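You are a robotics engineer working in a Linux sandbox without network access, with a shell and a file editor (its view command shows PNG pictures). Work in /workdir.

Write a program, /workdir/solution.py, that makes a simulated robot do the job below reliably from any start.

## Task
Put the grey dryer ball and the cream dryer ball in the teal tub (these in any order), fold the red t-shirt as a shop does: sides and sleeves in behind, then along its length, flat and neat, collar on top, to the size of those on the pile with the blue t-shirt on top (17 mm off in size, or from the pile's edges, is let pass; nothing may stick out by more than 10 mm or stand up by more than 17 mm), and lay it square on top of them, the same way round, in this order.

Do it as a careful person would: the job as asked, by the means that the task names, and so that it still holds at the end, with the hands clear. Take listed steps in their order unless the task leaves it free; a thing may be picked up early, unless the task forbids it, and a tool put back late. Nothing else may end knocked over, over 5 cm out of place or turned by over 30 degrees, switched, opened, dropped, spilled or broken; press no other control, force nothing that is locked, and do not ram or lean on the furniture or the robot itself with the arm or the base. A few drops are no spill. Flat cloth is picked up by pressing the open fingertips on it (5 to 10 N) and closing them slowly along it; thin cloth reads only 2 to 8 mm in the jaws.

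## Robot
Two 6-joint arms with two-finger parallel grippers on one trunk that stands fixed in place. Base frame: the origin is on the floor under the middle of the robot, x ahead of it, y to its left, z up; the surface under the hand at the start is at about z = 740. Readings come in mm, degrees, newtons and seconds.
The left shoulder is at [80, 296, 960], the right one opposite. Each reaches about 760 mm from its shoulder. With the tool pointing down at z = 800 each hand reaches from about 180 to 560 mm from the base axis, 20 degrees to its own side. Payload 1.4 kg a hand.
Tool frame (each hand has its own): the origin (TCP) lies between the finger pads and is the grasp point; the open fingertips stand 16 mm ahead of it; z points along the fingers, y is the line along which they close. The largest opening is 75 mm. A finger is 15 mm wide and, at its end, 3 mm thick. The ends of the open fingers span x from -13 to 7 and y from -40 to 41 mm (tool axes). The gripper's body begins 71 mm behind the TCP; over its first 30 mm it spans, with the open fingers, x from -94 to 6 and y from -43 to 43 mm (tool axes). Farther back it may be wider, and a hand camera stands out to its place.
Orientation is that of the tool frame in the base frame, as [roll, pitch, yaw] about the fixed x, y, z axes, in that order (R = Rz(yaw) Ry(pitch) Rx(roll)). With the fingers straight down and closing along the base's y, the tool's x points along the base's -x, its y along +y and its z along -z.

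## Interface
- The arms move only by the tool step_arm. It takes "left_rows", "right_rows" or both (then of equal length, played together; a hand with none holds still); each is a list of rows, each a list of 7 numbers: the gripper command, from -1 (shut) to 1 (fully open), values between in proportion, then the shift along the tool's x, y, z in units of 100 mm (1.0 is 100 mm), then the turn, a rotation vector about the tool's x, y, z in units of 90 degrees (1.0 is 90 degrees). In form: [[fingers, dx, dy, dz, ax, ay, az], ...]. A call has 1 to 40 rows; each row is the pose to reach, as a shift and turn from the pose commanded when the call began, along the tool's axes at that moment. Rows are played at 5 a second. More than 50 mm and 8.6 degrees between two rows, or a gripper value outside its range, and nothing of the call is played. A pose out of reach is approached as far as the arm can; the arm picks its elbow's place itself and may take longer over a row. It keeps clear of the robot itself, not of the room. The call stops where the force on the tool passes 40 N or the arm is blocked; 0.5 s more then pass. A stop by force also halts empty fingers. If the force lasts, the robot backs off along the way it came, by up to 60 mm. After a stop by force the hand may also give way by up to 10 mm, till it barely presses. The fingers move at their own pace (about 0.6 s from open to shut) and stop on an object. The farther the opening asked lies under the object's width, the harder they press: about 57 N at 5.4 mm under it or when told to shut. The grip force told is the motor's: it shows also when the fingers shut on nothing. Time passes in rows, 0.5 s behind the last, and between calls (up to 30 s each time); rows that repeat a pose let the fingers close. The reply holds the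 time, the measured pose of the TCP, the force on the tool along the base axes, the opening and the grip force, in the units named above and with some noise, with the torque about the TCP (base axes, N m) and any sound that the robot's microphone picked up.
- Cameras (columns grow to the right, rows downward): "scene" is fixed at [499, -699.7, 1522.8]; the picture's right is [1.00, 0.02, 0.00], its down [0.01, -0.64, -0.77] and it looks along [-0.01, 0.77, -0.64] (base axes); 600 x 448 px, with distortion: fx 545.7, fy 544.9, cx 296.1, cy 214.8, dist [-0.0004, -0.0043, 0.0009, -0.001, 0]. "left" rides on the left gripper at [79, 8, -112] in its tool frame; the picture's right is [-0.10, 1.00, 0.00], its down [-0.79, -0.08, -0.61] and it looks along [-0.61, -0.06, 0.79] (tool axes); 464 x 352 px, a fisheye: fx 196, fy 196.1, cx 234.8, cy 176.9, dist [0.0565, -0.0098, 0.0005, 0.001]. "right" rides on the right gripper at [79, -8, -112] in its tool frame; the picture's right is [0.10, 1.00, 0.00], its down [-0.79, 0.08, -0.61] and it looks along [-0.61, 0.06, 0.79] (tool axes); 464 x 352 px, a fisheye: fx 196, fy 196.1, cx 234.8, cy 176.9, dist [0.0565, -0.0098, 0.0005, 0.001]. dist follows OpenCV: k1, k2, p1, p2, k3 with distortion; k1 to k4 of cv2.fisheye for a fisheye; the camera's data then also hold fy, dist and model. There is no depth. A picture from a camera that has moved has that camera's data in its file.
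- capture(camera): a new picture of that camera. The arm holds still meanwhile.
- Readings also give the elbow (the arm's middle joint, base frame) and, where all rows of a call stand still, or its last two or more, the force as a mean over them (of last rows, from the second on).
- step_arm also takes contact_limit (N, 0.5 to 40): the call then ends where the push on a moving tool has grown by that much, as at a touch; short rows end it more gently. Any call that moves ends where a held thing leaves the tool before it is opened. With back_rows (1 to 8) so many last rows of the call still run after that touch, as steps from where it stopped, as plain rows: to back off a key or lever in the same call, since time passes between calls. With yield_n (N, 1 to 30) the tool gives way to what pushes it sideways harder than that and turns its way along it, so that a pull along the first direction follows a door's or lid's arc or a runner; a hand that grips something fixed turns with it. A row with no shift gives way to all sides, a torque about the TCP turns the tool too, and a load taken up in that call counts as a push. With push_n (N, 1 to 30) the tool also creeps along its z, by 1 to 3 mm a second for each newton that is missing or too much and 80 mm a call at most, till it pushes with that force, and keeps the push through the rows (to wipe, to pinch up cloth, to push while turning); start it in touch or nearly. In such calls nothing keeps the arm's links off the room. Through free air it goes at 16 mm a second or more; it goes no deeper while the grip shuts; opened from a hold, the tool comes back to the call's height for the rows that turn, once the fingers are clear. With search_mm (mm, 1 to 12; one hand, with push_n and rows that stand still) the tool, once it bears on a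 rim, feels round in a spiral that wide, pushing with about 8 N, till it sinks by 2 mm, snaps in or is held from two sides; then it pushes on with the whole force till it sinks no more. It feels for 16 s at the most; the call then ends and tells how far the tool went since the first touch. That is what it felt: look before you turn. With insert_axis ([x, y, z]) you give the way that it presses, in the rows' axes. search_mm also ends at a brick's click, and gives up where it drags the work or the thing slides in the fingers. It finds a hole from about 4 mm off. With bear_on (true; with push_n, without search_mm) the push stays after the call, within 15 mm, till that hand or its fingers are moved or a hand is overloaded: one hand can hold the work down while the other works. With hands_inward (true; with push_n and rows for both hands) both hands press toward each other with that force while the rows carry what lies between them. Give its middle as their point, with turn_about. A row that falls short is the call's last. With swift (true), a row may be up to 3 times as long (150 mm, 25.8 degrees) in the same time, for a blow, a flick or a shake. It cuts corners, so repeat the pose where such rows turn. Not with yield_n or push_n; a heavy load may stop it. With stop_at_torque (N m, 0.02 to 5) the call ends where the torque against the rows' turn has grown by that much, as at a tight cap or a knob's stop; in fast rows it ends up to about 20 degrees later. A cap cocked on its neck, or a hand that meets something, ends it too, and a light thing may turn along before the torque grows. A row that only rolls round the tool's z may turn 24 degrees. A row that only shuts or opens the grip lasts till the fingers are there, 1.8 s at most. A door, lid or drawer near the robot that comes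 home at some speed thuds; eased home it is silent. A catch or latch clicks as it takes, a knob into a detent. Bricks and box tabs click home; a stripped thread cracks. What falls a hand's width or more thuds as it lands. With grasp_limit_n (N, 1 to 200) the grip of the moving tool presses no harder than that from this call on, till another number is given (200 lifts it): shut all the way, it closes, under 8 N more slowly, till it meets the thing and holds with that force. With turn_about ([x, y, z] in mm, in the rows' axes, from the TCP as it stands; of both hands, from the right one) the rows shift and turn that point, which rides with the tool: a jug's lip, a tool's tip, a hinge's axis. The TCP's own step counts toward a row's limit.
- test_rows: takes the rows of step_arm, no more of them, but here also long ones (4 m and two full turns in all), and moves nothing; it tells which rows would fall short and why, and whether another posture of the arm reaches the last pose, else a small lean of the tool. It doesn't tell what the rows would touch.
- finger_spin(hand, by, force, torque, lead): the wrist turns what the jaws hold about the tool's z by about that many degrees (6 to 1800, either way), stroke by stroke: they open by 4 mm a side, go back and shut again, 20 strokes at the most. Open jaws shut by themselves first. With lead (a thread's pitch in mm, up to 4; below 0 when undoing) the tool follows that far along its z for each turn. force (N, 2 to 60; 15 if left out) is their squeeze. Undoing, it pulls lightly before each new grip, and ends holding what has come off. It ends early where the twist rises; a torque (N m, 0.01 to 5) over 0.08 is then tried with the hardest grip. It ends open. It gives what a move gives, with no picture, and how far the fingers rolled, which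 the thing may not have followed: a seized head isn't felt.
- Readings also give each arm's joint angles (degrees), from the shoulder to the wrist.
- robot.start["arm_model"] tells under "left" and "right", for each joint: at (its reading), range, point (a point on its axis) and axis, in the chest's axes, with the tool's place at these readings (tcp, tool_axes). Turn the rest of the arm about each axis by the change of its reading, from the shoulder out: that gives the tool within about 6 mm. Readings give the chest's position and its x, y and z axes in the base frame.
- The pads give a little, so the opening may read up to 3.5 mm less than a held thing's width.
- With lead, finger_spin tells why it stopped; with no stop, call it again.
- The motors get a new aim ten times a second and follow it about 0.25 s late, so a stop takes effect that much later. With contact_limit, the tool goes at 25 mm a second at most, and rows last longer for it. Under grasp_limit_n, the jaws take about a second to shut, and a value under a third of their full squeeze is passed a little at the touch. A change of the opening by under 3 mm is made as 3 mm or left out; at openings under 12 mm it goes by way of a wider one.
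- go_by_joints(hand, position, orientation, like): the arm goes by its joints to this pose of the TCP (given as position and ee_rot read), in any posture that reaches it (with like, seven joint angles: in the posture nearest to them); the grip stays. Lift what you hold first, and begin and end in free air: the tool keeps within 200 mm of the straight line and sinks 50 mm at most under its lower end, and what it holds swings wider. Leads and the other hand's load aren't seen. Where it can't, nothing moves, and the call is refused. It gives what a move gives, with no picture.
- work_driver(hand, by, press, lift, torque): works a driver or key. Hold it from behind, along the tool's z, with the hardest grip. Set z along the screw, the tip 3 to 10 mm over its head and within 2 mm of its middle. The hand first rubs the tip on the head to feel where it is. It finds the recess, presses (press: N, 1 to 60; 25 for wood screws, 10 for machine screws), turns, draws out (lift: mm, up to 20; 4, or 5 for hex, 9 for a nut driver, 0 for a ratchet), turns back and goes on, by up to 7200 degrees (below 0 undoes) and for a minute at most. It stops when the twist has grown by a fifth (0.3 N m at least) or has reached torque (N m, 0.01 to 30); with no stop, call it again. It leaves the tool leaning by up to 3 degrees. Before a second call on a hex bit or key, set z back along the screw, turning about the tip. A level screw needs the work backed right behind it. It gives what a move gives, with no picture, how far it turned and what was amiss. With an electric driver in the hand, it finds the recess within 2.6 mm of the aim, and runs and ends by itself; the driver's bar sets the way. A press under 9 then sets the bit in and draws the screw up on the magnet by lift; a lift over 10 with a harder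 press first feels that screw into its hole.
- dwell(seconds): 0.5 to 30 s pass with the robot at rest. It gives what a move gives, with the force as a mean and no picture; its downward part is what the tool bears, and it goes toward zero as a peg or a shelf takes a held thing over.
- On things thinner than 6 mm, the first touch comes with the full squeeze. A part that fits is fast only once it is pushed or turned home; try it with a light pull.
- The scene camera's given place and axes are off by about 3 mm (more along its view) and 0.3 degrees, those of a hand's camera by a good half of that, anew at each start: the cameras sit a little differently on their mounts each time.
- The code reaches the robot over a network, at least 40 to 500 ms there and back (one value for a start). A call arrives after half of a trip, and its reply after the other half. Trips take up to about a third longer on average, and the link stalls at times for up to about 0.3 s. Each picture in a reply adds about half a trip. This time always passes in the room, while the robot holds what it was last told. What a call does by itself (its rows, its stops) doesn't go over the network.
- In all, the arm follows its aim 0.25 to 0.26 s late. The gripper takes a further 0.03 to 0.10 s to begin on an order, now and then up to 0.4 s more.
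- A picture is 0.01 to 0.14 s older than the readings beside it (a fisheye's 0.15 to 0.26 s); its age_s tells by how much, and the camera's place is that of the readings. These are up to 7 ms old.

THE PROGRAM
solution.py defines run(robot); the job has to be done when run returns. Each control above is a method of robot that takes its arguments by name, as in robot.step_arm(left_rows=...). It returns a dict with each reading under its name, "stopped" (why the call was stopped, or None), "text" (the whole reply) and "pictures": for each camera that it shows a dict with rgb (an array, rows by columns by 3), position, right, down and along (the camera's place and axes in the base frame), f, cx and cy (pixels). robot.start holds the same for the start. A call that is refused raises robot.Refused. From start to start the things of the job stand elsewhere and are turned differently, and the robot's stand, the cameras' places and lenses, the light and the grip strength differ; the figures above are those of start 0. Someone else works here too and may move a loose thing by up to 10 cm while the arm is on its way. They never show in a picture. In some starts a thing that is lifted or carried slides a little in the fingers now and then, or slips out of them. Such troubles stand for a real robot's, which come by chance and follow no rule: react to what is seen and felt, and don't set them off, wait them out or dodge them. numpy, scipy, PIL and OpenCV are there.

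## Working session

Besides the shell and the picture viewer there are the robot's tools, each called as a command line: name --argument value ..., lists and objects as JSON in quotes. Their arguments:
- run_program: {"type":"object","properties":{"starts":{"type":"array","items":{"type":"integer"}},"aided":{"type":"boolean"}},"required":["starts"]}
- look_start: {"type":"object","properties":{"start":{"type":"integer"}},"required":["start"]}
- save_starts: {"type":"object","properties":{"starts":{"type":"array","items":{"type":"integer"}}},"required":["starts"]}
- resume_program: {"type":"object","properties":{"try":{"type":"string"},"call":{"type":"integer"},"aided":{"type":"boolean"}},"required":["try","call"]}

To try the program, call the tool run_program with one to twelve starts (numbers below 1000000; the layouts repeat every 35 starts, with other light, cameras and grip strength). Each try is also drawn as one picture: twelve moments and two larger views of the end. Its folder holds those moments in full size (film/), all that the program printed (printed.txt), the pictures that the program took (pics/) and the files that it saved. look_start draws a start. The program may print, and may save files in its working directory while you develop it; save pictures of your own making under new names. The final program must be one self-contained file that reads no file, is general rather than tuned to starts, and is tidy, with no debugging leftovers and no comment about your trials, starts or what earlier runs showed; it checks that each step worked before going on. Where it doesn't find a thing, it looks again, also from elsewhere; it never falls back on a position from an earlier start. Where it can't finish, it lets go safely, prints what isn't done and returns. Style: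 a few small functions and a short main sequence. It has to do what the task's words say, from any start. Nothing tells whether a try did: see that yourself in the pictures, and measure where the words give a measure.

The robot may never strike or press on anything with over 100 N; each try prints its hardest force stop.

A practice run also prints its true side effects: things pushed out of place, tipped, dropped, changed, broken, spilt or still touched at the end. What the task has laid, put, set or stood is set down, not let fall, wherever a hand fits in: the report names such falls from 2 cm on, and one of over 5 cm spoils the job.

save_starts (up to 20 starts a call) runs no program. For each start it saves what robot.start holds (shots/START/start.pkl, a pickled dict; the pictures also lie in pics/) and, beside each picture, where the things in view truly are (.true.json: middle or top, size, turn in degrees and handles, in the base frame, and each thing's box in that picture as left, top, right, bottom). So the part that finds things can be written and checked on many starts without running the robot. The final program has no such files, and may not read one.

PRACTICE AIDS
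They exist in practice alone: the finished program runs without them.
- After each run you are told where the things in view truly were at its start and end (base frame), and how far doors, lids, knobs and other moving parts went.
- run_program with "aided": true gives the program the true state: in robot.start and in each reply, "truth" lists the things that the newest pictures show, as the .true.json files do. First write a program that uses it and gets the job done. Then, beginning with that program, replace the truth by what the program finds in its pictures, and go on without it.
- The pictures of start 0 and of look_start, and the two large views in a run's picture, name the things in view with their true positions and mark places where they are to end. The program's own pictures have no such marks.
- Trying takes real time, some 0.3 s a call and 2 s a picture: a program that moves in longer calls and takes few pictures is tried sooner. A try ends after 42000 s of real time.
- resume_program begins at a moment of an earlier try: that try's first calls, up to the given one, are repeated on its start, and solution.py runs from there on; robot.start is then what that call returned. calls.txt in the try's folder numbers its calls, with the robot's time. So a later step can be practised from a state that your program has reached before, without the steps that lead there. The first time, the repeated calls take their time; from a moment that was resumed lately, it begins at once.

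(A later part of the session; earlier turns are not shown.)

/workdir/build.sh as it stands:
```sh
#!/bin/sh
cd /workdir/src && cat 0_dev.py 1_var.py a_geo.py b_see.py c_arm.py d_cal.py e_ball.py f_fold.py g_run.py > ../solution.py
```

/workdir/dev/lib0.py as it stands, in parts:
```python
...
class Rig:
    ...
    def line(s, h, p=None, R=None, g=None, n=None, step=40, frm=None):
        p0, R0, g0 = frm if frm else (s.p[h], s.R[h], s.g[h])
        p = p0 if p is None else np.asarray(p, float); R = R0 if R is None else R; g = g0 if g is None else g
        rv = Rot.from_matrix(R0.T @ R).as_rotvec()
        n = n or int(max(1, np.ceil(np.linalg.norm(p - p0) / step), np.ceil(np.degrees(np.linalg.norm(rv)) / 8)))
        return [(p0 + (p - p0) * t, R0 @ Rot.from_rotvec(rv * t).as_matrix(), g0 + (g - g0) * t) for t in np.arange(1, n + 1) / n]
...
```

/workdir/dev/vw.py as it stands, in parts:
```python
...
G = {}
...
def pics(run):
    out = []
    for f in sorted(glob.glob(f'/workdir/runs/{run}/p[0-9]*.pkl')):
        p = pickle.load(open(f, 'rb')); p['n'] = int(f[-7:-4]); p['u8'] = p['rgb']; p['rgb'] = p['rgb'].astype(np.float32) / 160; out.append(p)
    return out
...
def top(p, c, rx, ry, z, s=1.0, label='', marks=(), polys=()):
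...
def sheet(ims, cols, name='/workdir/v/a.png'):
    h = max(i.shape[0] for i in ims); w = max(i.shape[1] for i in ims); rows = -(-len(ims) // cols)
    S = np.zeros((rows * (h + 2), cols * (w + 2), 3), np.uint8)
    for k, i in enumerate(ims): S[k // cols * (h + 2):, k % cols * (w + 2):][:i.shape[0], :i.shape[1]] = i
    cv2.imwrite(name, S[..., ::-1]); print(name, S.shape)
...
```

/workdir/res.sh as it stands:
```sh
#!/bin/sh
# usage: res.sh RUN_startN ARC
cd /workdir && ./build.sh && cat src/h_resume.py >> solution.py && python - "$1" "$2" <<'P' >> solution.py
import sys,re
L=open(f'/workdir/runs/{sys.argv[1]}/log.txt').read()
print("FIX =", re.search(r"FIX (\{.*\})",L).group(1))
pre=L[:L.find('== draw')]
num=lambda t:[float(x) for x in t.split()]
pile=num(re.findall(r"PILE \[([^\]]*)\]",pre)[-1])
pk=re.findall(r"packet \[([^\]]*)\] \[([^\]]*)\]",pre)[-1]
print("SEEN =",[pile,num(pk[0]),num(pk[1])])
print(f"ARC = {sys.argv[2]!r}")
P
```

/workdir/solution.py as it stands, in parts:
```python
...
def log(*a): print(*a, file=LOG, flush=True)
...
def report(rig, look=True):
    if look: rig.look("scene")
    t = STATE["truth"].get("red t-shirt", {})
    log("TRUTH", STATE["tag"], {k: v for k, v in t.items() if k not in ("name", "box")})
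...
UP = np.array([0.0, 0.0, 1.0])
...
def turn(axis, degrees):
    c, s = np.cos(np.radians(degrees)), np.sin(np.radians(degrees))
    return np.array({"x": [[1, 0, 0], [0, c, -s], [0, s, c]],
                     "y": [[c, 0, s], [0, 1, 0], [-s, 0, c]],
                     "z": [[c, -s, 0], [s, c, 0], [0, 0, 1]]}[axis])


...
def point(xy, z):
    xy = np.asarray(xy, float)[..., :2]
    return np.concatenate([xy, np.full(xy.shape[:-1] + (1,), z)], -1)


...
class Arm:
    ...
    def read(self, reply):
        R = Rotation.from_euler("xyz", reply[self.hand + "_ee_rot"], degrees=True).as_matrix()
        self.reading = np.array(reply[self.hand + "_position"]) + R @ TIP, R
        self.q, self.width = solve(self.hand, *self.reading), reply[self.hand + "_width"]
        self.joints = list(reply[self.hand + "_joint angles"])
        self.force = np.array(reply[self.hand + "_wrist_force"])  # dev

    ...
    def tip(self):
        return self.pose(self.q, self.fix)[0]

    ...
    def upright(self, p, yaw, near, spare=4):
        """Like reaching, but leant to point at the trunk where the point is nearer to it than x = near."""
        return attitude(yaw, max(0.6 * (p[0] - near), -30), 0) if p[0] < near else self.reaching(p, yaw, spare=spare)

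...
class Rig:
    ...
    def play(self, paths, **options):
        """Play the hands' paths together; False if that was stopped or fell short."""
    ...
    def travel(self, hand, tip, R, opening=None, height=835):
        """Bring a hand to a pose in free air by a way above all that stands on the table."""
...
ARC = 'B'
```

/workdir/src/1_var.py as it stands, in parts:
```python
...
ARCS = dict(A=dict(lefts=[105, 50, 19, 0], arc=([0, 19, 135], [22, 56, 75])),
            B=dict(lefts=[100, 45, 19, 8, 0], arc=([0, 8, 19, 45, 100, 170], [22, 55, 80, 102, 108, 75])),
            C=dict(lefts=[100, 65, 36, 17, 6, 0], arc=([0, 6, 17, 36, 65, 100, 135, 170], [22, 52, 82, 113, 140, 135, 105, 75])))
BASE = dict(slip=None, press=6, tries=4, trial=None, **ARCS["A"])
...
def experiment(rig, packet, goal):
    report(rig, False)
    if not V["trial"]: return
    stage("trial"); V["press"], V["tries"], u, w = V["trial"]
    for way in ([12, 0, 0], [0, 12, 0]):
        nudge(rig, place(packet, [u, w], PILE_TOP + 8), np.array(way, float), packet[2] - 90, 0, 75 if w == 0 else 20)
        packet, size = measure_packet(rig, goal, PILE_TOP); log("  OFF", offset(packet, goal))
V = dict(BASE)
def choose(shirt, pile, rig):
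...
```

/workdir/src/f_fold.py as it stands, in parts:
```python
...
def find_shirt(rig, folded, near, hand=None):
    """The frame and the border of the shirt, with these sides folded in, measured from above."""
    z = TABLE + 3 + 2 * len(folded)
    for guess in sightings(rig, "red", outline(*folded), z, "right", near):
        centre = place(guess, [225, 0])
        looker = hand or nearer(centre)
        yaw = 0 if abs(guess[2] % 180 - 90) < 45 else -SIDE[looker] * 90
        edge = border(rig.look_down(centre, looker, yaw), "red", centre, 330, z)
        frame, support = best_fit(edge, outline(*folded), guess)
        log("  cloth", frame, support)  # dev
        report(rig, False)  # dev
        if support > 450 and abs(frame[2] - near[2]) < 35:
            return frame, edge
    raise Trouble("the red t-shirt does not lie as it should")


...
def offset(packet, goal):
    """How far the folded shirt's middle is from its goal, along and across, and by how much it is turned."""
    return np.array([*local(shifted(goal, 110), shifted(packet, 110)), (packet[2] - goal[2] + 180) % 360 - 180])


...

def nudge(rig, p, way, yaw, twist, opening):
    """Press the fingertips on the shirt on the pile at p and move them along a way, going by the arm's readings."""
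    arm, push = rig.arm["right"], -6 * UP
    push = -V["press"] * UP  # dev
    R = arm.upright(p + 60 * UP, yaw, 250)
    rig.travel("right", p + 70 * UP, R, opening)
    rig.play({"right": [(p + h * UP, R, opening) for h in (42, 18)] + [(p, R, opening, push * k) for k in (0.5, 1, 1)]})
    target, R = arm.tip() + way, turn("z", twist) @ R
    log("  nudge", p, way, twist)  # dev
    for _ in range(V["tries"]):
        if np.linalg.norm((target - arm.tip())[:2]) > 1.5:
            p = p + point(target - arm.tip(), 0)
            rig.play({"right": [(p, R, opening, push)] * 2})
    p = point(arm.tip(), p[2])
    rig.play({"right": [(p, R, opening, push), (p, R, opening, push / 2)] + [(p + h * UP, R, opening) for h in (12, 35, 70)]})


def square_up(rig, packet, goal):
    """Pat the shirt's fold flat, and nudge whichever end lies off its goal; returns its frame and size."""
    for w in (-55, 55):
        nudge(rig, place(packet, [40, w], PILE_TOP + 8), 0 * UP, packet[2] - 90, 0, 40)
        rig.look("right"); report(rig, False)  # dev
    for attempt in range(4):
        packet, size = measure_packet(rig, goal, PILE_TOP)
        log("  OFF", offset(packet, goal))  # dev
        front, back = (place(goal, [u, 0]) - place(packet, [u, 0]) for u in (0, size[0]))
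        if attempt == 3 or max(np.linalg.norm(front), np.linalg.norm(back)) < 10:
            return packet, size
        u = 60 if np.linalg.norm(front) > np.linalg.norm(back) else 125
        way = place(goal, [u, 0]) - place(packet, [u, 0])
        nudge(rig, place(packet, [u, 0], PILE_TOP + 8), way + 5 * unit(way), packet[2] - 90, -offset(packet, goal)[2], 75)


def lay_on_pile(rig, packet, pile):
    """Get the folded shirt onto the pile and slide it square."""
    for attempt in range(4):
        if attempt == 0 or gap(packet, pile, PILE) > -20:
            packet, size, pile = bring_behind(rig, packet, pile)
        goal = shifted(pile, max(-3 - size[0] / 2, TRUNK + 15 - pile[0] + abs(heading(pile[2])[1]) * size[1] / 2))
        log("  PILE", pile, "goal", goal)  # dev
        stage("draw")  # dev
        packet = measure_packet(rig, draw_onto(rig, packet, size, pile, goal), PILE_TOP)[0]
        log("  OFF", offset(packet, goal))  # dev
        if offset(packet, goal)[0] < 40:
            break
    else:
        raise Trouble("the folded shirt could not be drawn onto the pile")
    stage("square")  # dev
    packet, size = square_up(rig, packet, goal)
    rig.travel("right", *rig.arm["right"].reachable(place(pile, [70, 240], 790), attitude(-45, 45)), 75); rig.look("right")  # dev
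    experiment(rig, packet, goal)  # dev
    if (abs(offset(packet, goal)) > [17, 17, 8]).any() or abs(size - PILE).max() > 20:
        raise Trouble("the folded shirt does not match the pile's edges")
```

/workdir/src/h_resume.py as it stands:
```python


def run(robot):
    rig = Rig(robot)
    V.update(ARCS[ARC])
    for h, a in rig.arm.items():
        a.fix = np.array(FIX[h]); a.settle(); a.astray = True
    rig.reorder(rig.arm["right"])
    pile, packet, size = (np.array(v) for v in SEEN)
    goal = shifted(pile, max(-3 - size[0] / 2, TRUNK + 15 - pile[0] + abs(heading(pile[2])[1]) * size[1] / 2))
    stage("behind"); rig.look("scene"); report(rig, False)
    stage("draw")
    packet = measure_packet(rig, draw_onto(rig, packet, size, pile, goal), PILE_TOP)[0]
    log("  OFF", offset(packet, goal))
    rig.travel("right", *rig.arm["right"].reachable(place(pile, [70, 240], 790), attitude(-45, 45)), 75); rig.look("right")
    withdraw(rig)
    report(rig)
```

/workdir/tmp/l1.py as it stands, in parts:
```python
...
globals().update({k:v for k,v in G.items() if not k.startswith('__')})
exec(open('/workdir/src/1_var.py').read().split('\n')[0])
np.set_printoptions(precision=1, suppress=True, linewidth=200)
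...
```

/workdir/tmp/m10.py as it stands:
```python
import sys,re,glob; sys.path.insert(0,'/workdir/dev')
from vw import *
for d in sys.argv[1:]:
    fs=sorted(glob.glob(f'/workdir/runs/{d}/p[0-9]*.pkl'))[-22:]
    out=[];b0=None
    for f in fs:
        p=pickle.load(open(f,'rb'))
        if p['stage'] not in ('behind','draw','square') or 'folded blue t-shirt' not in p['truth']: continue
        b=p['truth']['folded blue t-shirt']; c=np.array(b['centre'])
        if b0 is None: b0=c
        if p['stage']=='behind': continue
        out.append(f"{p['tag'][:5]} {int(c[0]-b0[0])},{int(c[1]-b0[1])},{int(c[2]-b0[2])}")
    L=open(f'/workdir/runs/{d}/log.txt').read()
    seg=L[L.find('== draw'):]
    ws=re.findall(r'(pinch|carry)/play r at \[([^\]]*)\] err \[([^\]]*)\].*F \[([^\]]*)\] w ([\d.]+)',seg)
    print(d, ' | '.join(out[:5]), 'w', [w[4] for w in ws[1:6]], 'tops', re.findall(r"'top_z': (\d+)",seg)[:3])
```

```bash
cd /workdir && cut -c1-250 runs/023_start390/log.txt; python tmp/m10.py 023_start390; cat tmp/s5.py tmp/side2.py; ls runs/023_start390
```

```text
  reordered right [-0.1  0.2 -0.2]
== behind [0.0|2527]
  pic 1 scene run behind
TRUTH behind {'centre': [530.0, -238.0, 752.0], 'corners': [[437.0, -335.0, 762.0], [653.0, -320.0, 751.0], [642.0, -147.0, 753.0], [424.0, -149.0, 753.0]], 'top_z': 775.0, 'own_corners': [[588.0, -211.0, 750.0], [590.0, -251.0, 747.0], [554.0, -247.
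== draw [0.0|2529]
[374.0|2536] travel/play r at [ 435.1 -244.1  785.3] err [ 0.1 -1.1 -0.7] rot [-0.1 -0.1 -0.3] F [-1.3 -1.5  2.5] w 36.0
  pic 2 right pinch draw
  local right [-6.5  2.5  0. ] 270 tilt [0. 0. 0.] True
[375.7|2565] pinch/play r at [ 428.2 -243.5  740.3] err [-0.4 -3.1 -0.7] rot [-0.4  0.  -0.4] F [-4.2 -0.1  9.4] w 35.6
[377.3|2604] pinch/play r at [ 447.7 -242.8  742.2] err [ 1.5 -0.5  1.2] rot [-0.  -0.5 -0. ] F [-4.9 -0.5  6.2] w 3.6
  held {'right': array([29.4,  4.5])}
[378.9|2645] carry/play r at [ 417.9 -251.   853.9] err [-5.3  0.2 -3.1] rot [0.1 0.5 0.1] F [-4.   1.4 -3.4] w 3.6
  pic 3 right draw_onto draw
  trailing -6.629715690878683 43
TRUTH draw {'centre': [466.0, -254.0, 785.0], 'corners': [[399.0, -333.0, 851.0], [574.0, -345.0, 748.0], [569.0, -169.0, 754.0], [378.0, -174.0, 838.0]], 'top_z': 876.0, 'own_corners': [[507.0, -232.0, 749.0], [507.0, -272.0, 748.0], [473.0, -265.0,
  aside 8.950116182686223
[380.7|2695] carry/play r at [ 333.7 -249.   873.1] err [-1.2 -0.6 -0.4] rot [-0.   0.6  0.1] F [ 4.1 -0.2 -1.7] w 3.6
  pic 4 right draw_onto draw
  trailing -2.2387693130632016 42
TRUTH draw {'centre': [393.0, -254.0, 802.0], 'corners': [[325.0, -335.0, 868.0], [491.0, -349.0, 753.0], [488.0, -168.0, 741.0], [308.0, -168.0, 856.0]], 'top_z': 893.0, 'own_corners': [[431.0, -233.0, 751.0], [428.0, -273.0, 752.0], [406.0, -265.0,
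  aside 6.096001037106159
[382.2|2743] carry/play r at [ 240.2 -258.1  884.9] err [-5.1  0.1  0.9] rot [0.1 0.8 0.3] F [-0.8  0.9 -0.7] w 3.6
[383.7|2792] carry/play r at [ 196.  -264.9  806. ] err [-4.8  1.9  2. ] rot [0.3 0.9 0.1] F [-0.1  1.2  2.6] w 3.6
[385.1|2820] draw_onto/play r at [ 218.7 -264.8  869.1] err [-2.7  0.5  0.1] rot [0.2 0.  0.2] F [-1.   0.  -2.9] w 27.7
[386.7|2824] travel/play r at [ 287.3 -296.   961.5] err [-0.2 -0.8 -0.5] rot [-0.2  0.   0.1] F [ 1.   1.  -2.4] w 74.5
  pic 5 right measure_packet draw
  packet [ 171.9 -270.8    3.2] [221.7 185.5] tips [ -1.7 231.2 -94.7  95.5]
TRUTH draw {'centre': [284.0, -264.0, 794.0], 'corners': [[190.0, -354.0, 789.0], [408.0, -354.0, 785.0], [400.0, -173.0, 785.0], [175.0, -184.0, 794.0]], 'top_z': 819.0, 'own_corners': [[343.0, -236.0, 791.0], [343.0, -277.0, 789.0], [310.0, -273.0,
  OFF [-5.8  0.8 -0.8]
[390.2|2834] travel/play r at [331.6 -22.8 790.9] err [-2.3  2.2  0.7] rot [ 0.7  0.1 -0.1] F [-0.8 -3.5  1.8] w 74.5
  pic 6 right run draw
[395.3|2847] travel/play r at [ 270.5 -450.7  959.8] err [ 0.5 -0.7 -0.2] rot [-0.1  0.6  0.1] F [ 3.1 -1.4  1.5] w 74.5
  pic 7 scene report draw
TRUTH draw {'centre': [284.0, -264.0, 794.0], 'corners': [[190.0, -354.0, 789.0], [408.0, -354.0, 785.0], [400.0, -173.0, 785.0], [175.0, -184.0, 794.0]], 'top_z': 819.0, 'own_corners': [[343.0, -236.0, 791.0], [343.0, -277.0, 789.0], [310.0, -273.0,
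023_start390 pinch 0,0,0 | draw_ 0,0,0 | draw_ 0,0,0 | measu 0,0,0 | run 0,0,0 w ['3.6', '3.6', '3.6', '3.6', '3.6'] tops ['876', '893', '819']
"""Per start (no truth): strip before the length fold, packet on the table, packet on the pile."""
import sys, re, numpy as np
sys.path.insert(0,'/workdir/dev')
from vw import *
run, starts = sys.argv[1], sys.argv[2].split(',')
def vec(s): return np.array([float(v) for v in s.split()])
ims=[]
for s in starts:
    P = pics(f'{run}_start{s}'); row=[]; L = open(f'/workdir/runs/{run}_start{s}/log.txt').read()
    cl = [vec(m) for m in re.findall(r'cloth \[([^\]]*)\]', L)]; pk = [vec(m) for m in re.findall(r'packet \[([^\]]*)\]', L)]
    pile = [vec(m) for m in re.findall(r'PILE \[([^\]]*)\]', L)]
    c=[p for p in P if p['tag']=='find_shirt']
    if c: row.append(top(c[-1],G['place'](cl[-1],[225,0]),255,125,746,0.6,f"{s}"))
    c=list(zip([p for p in P if p['tag']=='measure_packet'], pk))
    for p, f in c[:1]+c[1:][-1:]:
        on = p['stage'] in ('draw', 'square'); polys = [G['place'](pile[-1], G['oblong'](229,189)[:, :2])] if on else []
        row.append(top(p,G['place'](f,[110,0]),153,135,800 if on else 758,1.0,f"{p['stage']}",polys=polys))
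    if row: ims.append(np.hstack([r[:305] for r in row]))
sheet(ims,2)
import sys,re; sys.path.insert(0,'/workdir/dev')
from vw import *
ims=[]
for s in sys.argv[2].split(','):
    P=pics(f'{sys.argv[1]}_start{s}')
    p=[p for p in P if p['tag']=='lay_on_pile']
    if not p: continue
    p=p[-1]
    p['rgb']=p['whole'].astype(np.float32)/160
    L=open(f'/workdir/runs/{sys.argv[1]}_start{s}/log.txt').read()
    c=np.array([float(v) for v in re.findall(r'PILE \[([^\]]*)\]', L)[-1].split()])
    us=np.arange(150,-150,-0.5)[::-1]; zs=np.arange(850,730,-0.5)
    g=np.stack(np.broadcast_arrays(c[0]+us[None,:], c[1]+60, zs[:,None]),-1)
    im=np.clip(G['sample'](p,g)*260,0,255).astype(np.uint8).copy()
    for z in (782,803,820): cv2.line(im,(0,int((850-z)*2)),(25,int((850-z)*2)),(0,255,0),1); cv2.line(im,(575,int((850-z)*2)),(600,int((850-z)*2)),(0,255,0),1)
    cv2.putText(im,f"{s} cam {p['position'].round()}",(3,15),0,0.5,(255,0,0),1)
    ims.append(im)
sheet(ims,2)
calls.txt
film
film.png
log.txt
p001.pkl
p002.pkl
p003.pkl
p004.pkl
p005.pkl
p006.pkl
p007.pkl
pics
printed.txt
solution.py
```

```bash
cd /workdir && cat > tmp/rv.py <<'E'
"""Resumed draws: top view and side view of the pile at the end."""
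import sys,re; sys.path.insert(0,'/workdir/dev')
from vw import *
ims=[]
for d in sys.argv[1:]:
    P=pics(d); src=open(f'/workdir/runs/{d}/solution.py').read()
    L=open(f'/workdir/runs/{d}/log.txt').read()
    m=re.search(r"SEEN = (.*)",src)
    c=np.array(eval(m.group(1))[0]) if m else np.array([float(v) for v in re.findall(r'PILE \[([^\]]*)\]', L)[-1].split()])
    arc=re.search(r"^ARC = (.*)",src,re.M); 
    t=[p for p in P if p['tag']=='measure_packet' and p['stage'] in('draw','square')][0]
    a=top(t,c,153,135,800,1.0,d+(arc.group(1) if arc else ''),polys=[G['place'](c, G['oblong'](229,189)[:, :2])])
    p=[p for p in P if p['tag'] in ('run','lay_on_pile') and p['camera']=='right'][-1]
    p['rgb']=p['whole'].astype(np.float32)/160
    us=np.arange(150,-150,-0.5)[::-1]; zs=np.arange(870,717,-0.5)
    g=np.stack(np.broadcast_arrays(c[0]+us[None,:], c[1]+60, zs[:,None]),-1)
    im=np.clip(G['sample'](p,g)*260,0,255).astype(np.uint8).copy()
    for z in (782,803,820): cv2.line(im,(0,int((870-z)*2)),(25,int((870-z)*2)),(0,255,0),1); cv2.line(im,(575,int((870-z)*2)),(600,int((870-z)*2)),(0,255,0),1)
    h=min(len(a),len(im)); ims.append(np.hstack([a[:h],im[:h]]))
sheet(ims,1)
E
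python tmp/rv.py 022_start390 023_start390 && ./res.sh 022_start390 A
```

```text
/workdir/v/a.png (616, 872, 3)
```

View /workdir/v/a.png

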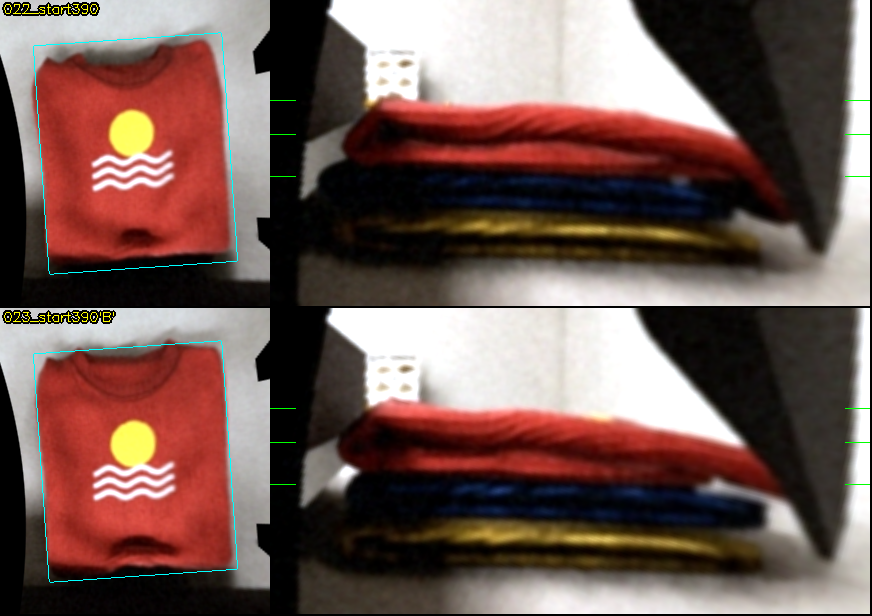

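resume_program --try "022_start390" --call 162 --aided true

```text
start 390: the program ran to its end; ended at 395 s after 19 calls; force stops 0; side effects: none; picture: runs/024_start390/film.png
truly, at the start (base frame, mm): grey dryer ball middle [385.0, 298.0, 764.0], turned -102.0 degrees; teal tub top [420.0, 430.0, 744.0], turned -90.0 degrees; cream dryer ball middle [494.0, -268.0, 764.0], turned -87.0 degrees; red t-shirt middle [406.0, 80.0, 742.0], its own corners (two of the hem, then the upper outer ends) [[174.0, -87.0, 742.0], [175.0, 246.0, 742.0], [521.0, 332.0, 743.0], [521.0, -173.0, 743.0]], the middle of its top edge [609.0, 80.0, 742.0], 100% lying open; folded blue t-shirt middle [287.0, -266.0, 771.0], turned -87.0 degrees; folded yellow t-shirt middle [287.0, -261.0, 750.0], turned -89.0 degrees; teal tub middle [420.0, 430.0, 762.0], turned -90.0 degrees
truly, at the end (base frame, mm): grey dryer ball middle [469.0, 432.0, 768.0], turned -102.0 degrees; teal tub top [420.0, 430.0, 744.0], turned -90.0 degrees; cream dryer ball middle [376.0, 433.0, 768.0], turned -12.0 degrees; red t-shirt middle [286.0, -260.0, 793.0], its own corners (two of the hem, then the upper outer ends) [[344.0, -233.0, 791.0], [346.0, -271.0, 789.0], [311.0, -268.0, 789.0], [342.0, -300.0, 796.0]], the middle of its top edge [405.0, -252.0, 769.0], 28% lying open; teal tub middle [420.0, 430.0, 762.0], turned -90.0 degrees; folded blue t-shirt middle [285.0, -266.0, 771.0], turned -86.0 degrees; folded yellow t-shirt middle [287.0, -261.0, 750.0], turned -89.0 degrees
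```

```bash
cd /workdir && ./res.sh 022_start390 C
```

```text
(no output)
```

resume_program --try "022_start390" --call 162 --aided true

```text
start 390: the program ran to its end; ended at 396 s after 19 calls; force stops 0; side effects: none; picture: runs/025_start390/film.png
truly, at the start (base frame, mm): grey dryer ball middle [385.0, 298.0, 764.0], turned -102.0 degrees; teal tub top [420.0, 430.0, 744.0], turned -90.0 degrees; cream dryer ball middle [494.0, -268.0, 764.0], turned -87.0 degrees; red t-shirt middle [406.0, 80.0, 742.0], its own corners (two of the hem, then the upper outer ends) [[174.0, -87.0, 742.0], [175.0, 246.0, 742.0], [521.0, 332.0, 743.0], [521.0, -173.0, 743.0]], the middle of its top edge [609.0, 80.0, 742.0], 100% lying open; folded blue t-shirt middle [287.0, -266.0, 771.0], turned -87.0 degrees; folded yellow t-shirt middle [287.0, -261.0, 750.0], turned -89.0 degrees; teal tub middle [420.0, 430.0, 762.0], turned -90.0 degrees
truly, at the end (base frame, mm): grey dryer ball middle [469.0, 432.0, 768.0], turned -102.0 degrees; teal tub top [420.0, 430.0, 744.0], turned -90.0 degrees; cream dryer ball middle [376.0, 433.0, 768.0], turned -12.0 degrees; red t-shirt middle [275.0, -264.0, 797.0], its own corners (two of the hem, then the upper outer ends) [[319.0, -237.0, 792.0], [317.0, -279.0, 790.0], [308.0, -272.0, 789.0], [340.0, -305.0, 788.0]], the middle of its top edge [409.0, -274.0, 784.0], 28% lying open; teal tub middle [420.0, 430.0, 762.0], turned -90.0 degrees; folded blue t-shirt middle [287.0, -266.0, 771.0], turned -87.0 degrees; folded yellow t-shirt middle [287.0, -261.0, 750.0], turned -89.0 degrees
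```

```bash
cd /workdir && python tmp/rv.py 023_start390 024_start390 025_start390; grep -h "packet\|TRUTH draw" runs/02[345]_start390/log.txt | cut -c1-200
```

```text
/workdir/v/a.png (924, 872, 3)
TRUTH draw {'centre': [466.0, -254.0, 785.0], 'corners': [[399.0, -333.0, 851.0], [574.0, -345.0, 748.0], [569.0, -169.0, 754.0], [378.0, -174.0, 838.0]], 'top_z': 876.0, 'own_corners': [[507.0, -232.
TRUTH draw {'centre': [393.0, -254.0, 802.0], 'corners': [[325.0, -335.0, 868.0], [491.0, -349.0, 753.0], [488.0, -168.0, 741.0], [308.0, -168.0, 856.0]], 'top_z': 893.0, 'own_corners': [[431.0, -233.
  pic 5 right measure_packet draw
  packet [ 171.9 -270.8    3.2] [221.7 185.5] tips [ -1.7 231.2 -94.7  95.5]
TRUTH draw {'centre': [284.0, -264.0, 794.0], 'corners': [[190.0, -354.0, 789.0], [408.0, -354.0, 785.0], [400.0, -173.0, 785.0], [175.0, -184.0, 794.0]], 'top_z': 819.0, 'own_corners': [[343.0, -236.
TRUTH draw {'centre': [284.0, -264.0, 794.0], 'corners': [[190.0, -354.0, 789.0], [408.0, -354.0, 785.0], [400.0, -173.0, 785.0], [175.0, -184.0, 794.0]], 'top_z': 819.0, 'own_corners': [[343.0, -236.
TRUTH draw {'centre': [463.0, -254.0, 786.0], 'corners': [[388.0, -325.0, 848.0], [567.0, -348.0, 748.0], [567.0, -171.0, 754.0], [383.0, -171.0, 845.0]], 'top_z': 876.0, 'own_corners': [[504.0, -232.
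TRUTH draw {'centre': [398.0, -252.0, 793.0], 'corners': [[316.0, -326.0, 845.0], [498.0, -349.0, 750.0], [505.0, -172.0, 753.0], [314.0, -164.0, 846.0]], 'top_z': 876.0, 'own_corners': [[439.0, -231.
  pic 5 right measure_packet draw
  packet [ 173.6 -270.5    4.7] [218.3 185.4] tips [ -1.9 228.7 -94.5  95.4]
TRUTH draw {'centre': [286.0, -260.0, 793.0], 'corners': [[192.0, -352.0, 807.0], [410.0, -346.0, 784.0], [396.0, -167.0, 780.0], [176.0, -180.0, 796.0]], 'top_z': 817.0, 'own_corners': [[344.0, -233.
TRUTH draw {'centre': [286.0, -260.0, 793.0], 'corners': [[192.0, -352.0, 807.0], [410.0, -346.0, 784.0], [396.0, -167.0, 780.0], [176.0, -180.0, 796.0]], 'top_z': 817.0, 'own_corners': [[344.0, -233.
TRUTH draw {'centre': [464.0, -256.0, 786.0], 'corners': [[391.0, -327.0, 850.0], [565.0, -351.0, 750.0], [569.0, -174.0, 754.0], [379.0, -172.0, 838.0]], 'top_z': 878.0, 'own_corners': [[506.0, -236.
TRUTH draw {'centre': [386.0, -250.0, 812.0], 'corners': [[467.0, -345.0, 748.0], [477.0, -167.0, 741.0], [305.0, -161.0, 868.0], [318.0, -325.0, 883.0]], 'top_z': 909.0, 'own_corners': [[421.0, -229.
  pic 5 right measure_packet draw
  packet [ 166.4 -270.1    3. ] [228.3 176.3] tips [ -3.3 238.3 -99.4  91.4]
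TRUTH draw {'centre': [275.0, -264.0, 797.0], 'corners': [[195.0, -351.0, 830.0], [395.0, -354.0, 786.0], [396.0, -172.0, 781.0], [163.0, -193.0, 794.0]], 'top_z': 835.0, 'own_corners': [[319.0, -237.
TRUTH draw {'centre': [275.0, -264.0, 797.0], 'corners': [[195.0, -351.0, 830.0], [395.0, -354.0, 786.0], [396.0, -172.0, 781.0], [163.0, -193.0, 794.0]], 'top_z': 835.0, 'own_corners': [[319.0, -237.
```

View /workdir/v/a.png

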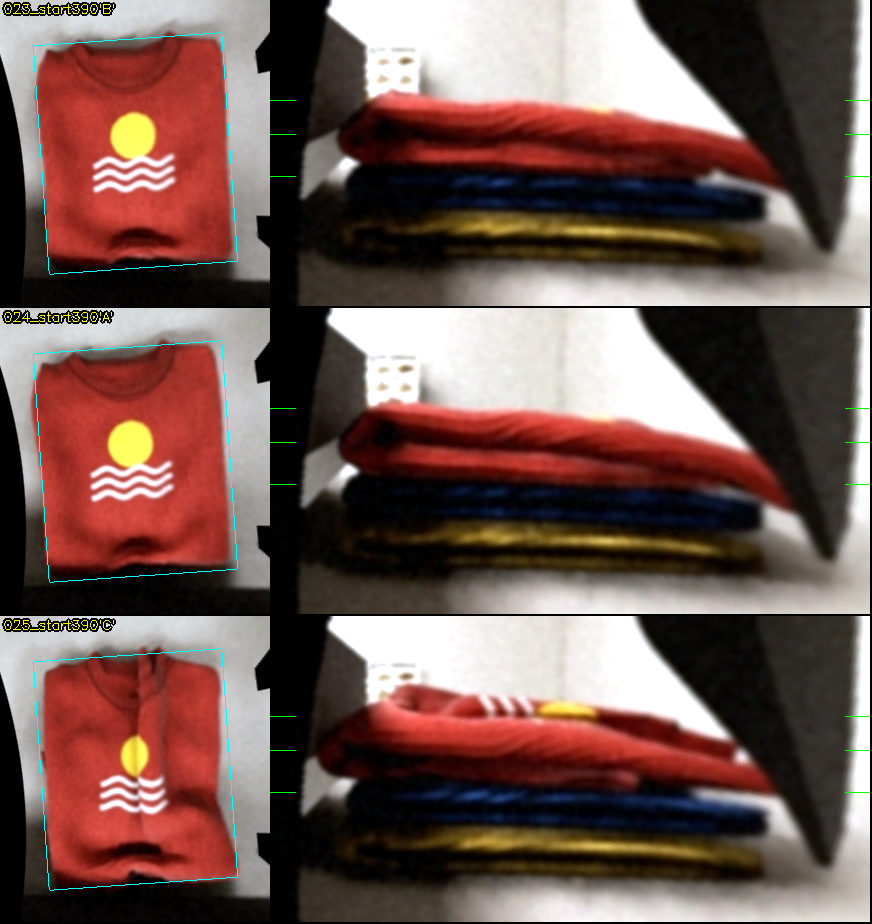

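```bash
cd /workdir && python - <<'E'
s=open('src/f_fold.py').read()
old=s[s.index('def nudge('):s.index('def square_up(')]
new='''def nudge(rig, p, way, yaw, twist, opening, force):
    """Press the fingertips on the shirt on the pile at p and move them along a way, going by the arm's readings."""
    arm, push = rig.arm["right"], -force * UP
    R = arm.upright(p + 60 * UP, yaw, 250)
    rig.travel("right", p + 70 * UP, R, opening)
    rig.play({"right": [(p + h * UP, R, opening) for h in (42, 18)] + [(p, R, opening, push * k) for k in (0.5, 1, 1)]})
    target, R = arm.tip() + way, turn("z", twist) @ R
    log("  nudge", p, way, twist)  # dev
    for _ in range(6):
        if np.linalg.norm((target - arm.tip())[:2]) > 1.5:
            p = p + point(target - arm.tip(), 0)
            rig.play({"right": [(p, R, opening, push)] * 2})
    p = point(arm.tip(), p[2])
    rig.play({"right": [(p, R, opening, push), (p, R, opening, push / 2)] + [(p + h * UP, R, opening) for h in (12, 35, 70)]})


'''
s=s.replace(old,new)
s=s.replace('0 * UP, packet[2] - 90, 0, 40)','0 * UP, packet[2] - 90, 0, 40, 6)')
s=s.replace('-offset(packet, goal)[2], 75)','-offset(packet, goal)[2], 75, 3.5)')
s=s.replace('    experiment(rig, packet, goal)  # dev\n','    report(rig, False)  # dev\n')
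open('src/f_fold.py','w').write(s)
s=open('src/1_var.py').read()
a=s.index('BASE ='); b=s.index('V = dict(BASE)')
s=s[:a]+'''BASE = dict(slip=None, **ARCS["B"])
VARIANTS = {10: dict(), 14: dict(), 7: dict(), 5: dict(), 12: dict(), 15: dict(), 17: dict(), 21: dict(),
            26: dict(slip=[("draw_onto", "right", 2, 1)]), 27: dict(slip=[("roll_over", "left", 11, 0)]),
            30: dict(slip=[("fold_over", "near", 7, 0), ("draw_onto", "right", 2, 2)]), 34: dict(slip=[("carry_ball", "left", 4, 0), ("fold_over", "far", 9, 1)])}
'''+s[b:]
open('src/1_var.py','w').write(s)
E
./build.sh && python -m py_compile solution.py && cat dev/fake2.py | head -60 && time SOFT=1 SEED=3 python dev/fake2.py 14 5 2>&1 | tail -20
```

```text
"""Kinematic dry run with the perception replaced by the expected values."""
import sys, os, numpy as np
sys.path.insert(0, '/workdir'); sys.path.insert(0, '/workdir/dev')
import tools
from fake import Fake, Ro
CALLS = []
class F2(Fake):
    def reply(s):
        r = super().reply(); r['left_joint angles'] = r['right_joint angles'] = [0] * 7
        fr = sys._getframe()
        while fr and fr.f_code.co_name != 'play': fr = fr.f_back
        if fr and fr.f_back.f_code.co_name == 'pinch':
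            for h, path in fr.f_locals['paths'].items():
                arm = fr.f_locals['self'].arm[h]; tip, R = s.G['chain'](h, arm.motors(*path[-1][:2]))[:2]
                r[h + '_position'] = (tip - R @ s.G['TIP']).tolist(); r[h + '_ee_rot'] = Ro.from_matrix(R).as_euler('xyz', degrees=True).tolist()
        for h in s.p:
            if s.w[h] < 1: r[h + '_width'] = 48 if s.G['STATE']['tag'] == 'balls' else 3
        return r
    def step_arm(s, **k):
        n = len(s.trace); before = (dict(s.p), dict(s.R), dict(s.w)); r = super().step_arm(**k)
        CALLS.append((s.k, s.G['STATE']['tag'], [before[:2]] + [t[1:] for t in s.trace[n:]], min(before[2]['left'], s.w['left']), min(before[2]['right'], s.w['right'])))
        s.tags += [s.G['STATE']['tag']] * (len(s.trace) - n); s.ws += [dict(s.w)] * (len(s.trace) - n)
        return r
def box(P, X=156, Z0=798, Z1=855):
    dx = P[..., 0] - X; dz = np.maximum(P[..., 2] - Z1, Z0 - P[..., 2]); dy = abs(P[..., 1]) - 430
    d = np.stack([dx, dy, dz], -1)
    return np.linalg.norm(np.maximum(d, 0), axis=-1) + np.minimum(d.max(-1), 0)
def check(G, f, T):
    worst = {}; where = {}
    def note(key, v):
        if int(v) < worst.get(key, 1e9): worst[key] = int(v); where[key] = (round(t, 1), {h: (p[h] + R[h] @ G['TIP']).round().tolist() for h in p})
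    for (t, p, R), tag in zip(f.trace, f.tags):
        S = {}
        for h in p:
            tip = p[h] + R[h] @ G['TIP']; q = G['solve'](h, tip, R[h]); _, _, P, _ = G['chain'](h, q)
            body = p[h] + R[h] @ [-44, 0, -90]; cam = p[h] + R[h] @ [87, -9 * G['SIDE'][h], -122]
            S[h] = np.vstack([np.linspace(a, b, 12) for a, b in ((P[1], P[2]), (P[2], P[3]), (P[3], P[4]), (P[4], body), (body, tip), (body, cam))])
            B = p[h] + np.array([[x, y, z] for x in (-94, -44, 6) for y in (-50, 0, 50) for z in (-71, -100)] + [[-10, y, z] for y in (-60, 60) for z in (-30, -50)]) @ R[h].T
            S[h + 'B'] = B
            d = min(box(cam) - 19, box(B).min())
            if d < 8: note((tag, h[0], 'plate'), d)
            floor = 740
            for name, size, top in (('teal tub', (160, 100), 785), ('folded blue t-shirt', (229, 189), 782)):
                if (abs(tip[:2] - T[name]['centre'][:2]) < np.array(size) / 2 + 25).all() and tip[2] < top + 25: note((tag, h[0], 'tip ' + name[:4]), tip[2] - top)
            for name, size, top in (('teal tub', (160, 100), 785), ('folded blue t-shirt', (229, 189), 782)):
                if name in T and (abs(cam[:2] - T[name]['centre'][:2]) < np.array(size) / 2 + 19).all(): floor = top
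            if cam[2] - 19 - floor < 0: note((tag, h[0], 'camfloor'), cam[2] - 19 - floor)
        D = np.linalg.norm(S['left'][:, None] - S['right'][None], axis=2); i, j = np.unravel_index(D.argmin(), D.shape)
        names = 'upper fore wrist hand finger cam'.split()
        if D.min() < 135: note((tag, names[i // 12], names[j // 12]), D.min())
        d = np.linalg.norm(S['leftB'][:, None] - S['rightB'][None], axis=2).min()
        if d < 60: note((tag, 'bodies'), d)
    print('   ', worst)
    if 'WHERE' in os.environ:
        for key in worst:
            if os.environ['WHERE'] in key: print('      ', key, worst[key], where[key])
def main(k):
    os.makedirs('/workdir/tmp/f', exist_ok=True); os.chdir('/workdir/tmp/f'); G = {}
    exec(open('/workdir/solution.py').read(), G)
    if 'SOFT' not in os.environ: G['STIFFNESS'] = G['STIFFNESS'] * 1e3
14 time 395
    {('balls', 'l', 'tip teal'): -24, ('side 1', 'fore', 'fore'): 118, ('side 2', 'fore', 'fore'): 121, ('turn', 'l', 'camfloor'): -46, ('length', 'bodies'): 55, ('behind', 'r', 'camfloor'): -21, ('draw', 'r', 'tip fold'): -77, ('square', 'r', 'tip fold'): -9}
    length  slant left 40 40.0
    length  slant right 40 36.0
5 time 386
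    {('balls', 'l', 'tip teal'): -26, ('side 1', 'fore', 'fore'): 119, ('side 1', 'hand', 'cam'): 119, ('side 1', 'finger', 'cam'): 131, ('side 2', 'finger', 'cam'): 127, ('side 2', 'fore', 'fore'): 120, ('turn', 'r', 'camfloor'): -4, ('length', 'bodies'): 43, ('draw', 'r', 'tip fold'): -61, ('draw', 'r', 'plate'): 7, ('square', 'r', 'tip fold'): -11}
    length  slant left 40 36.0
    length  slant right 40 36.0
real	0m9.898s
user	0m9.929s
sys	0m0.069s
```

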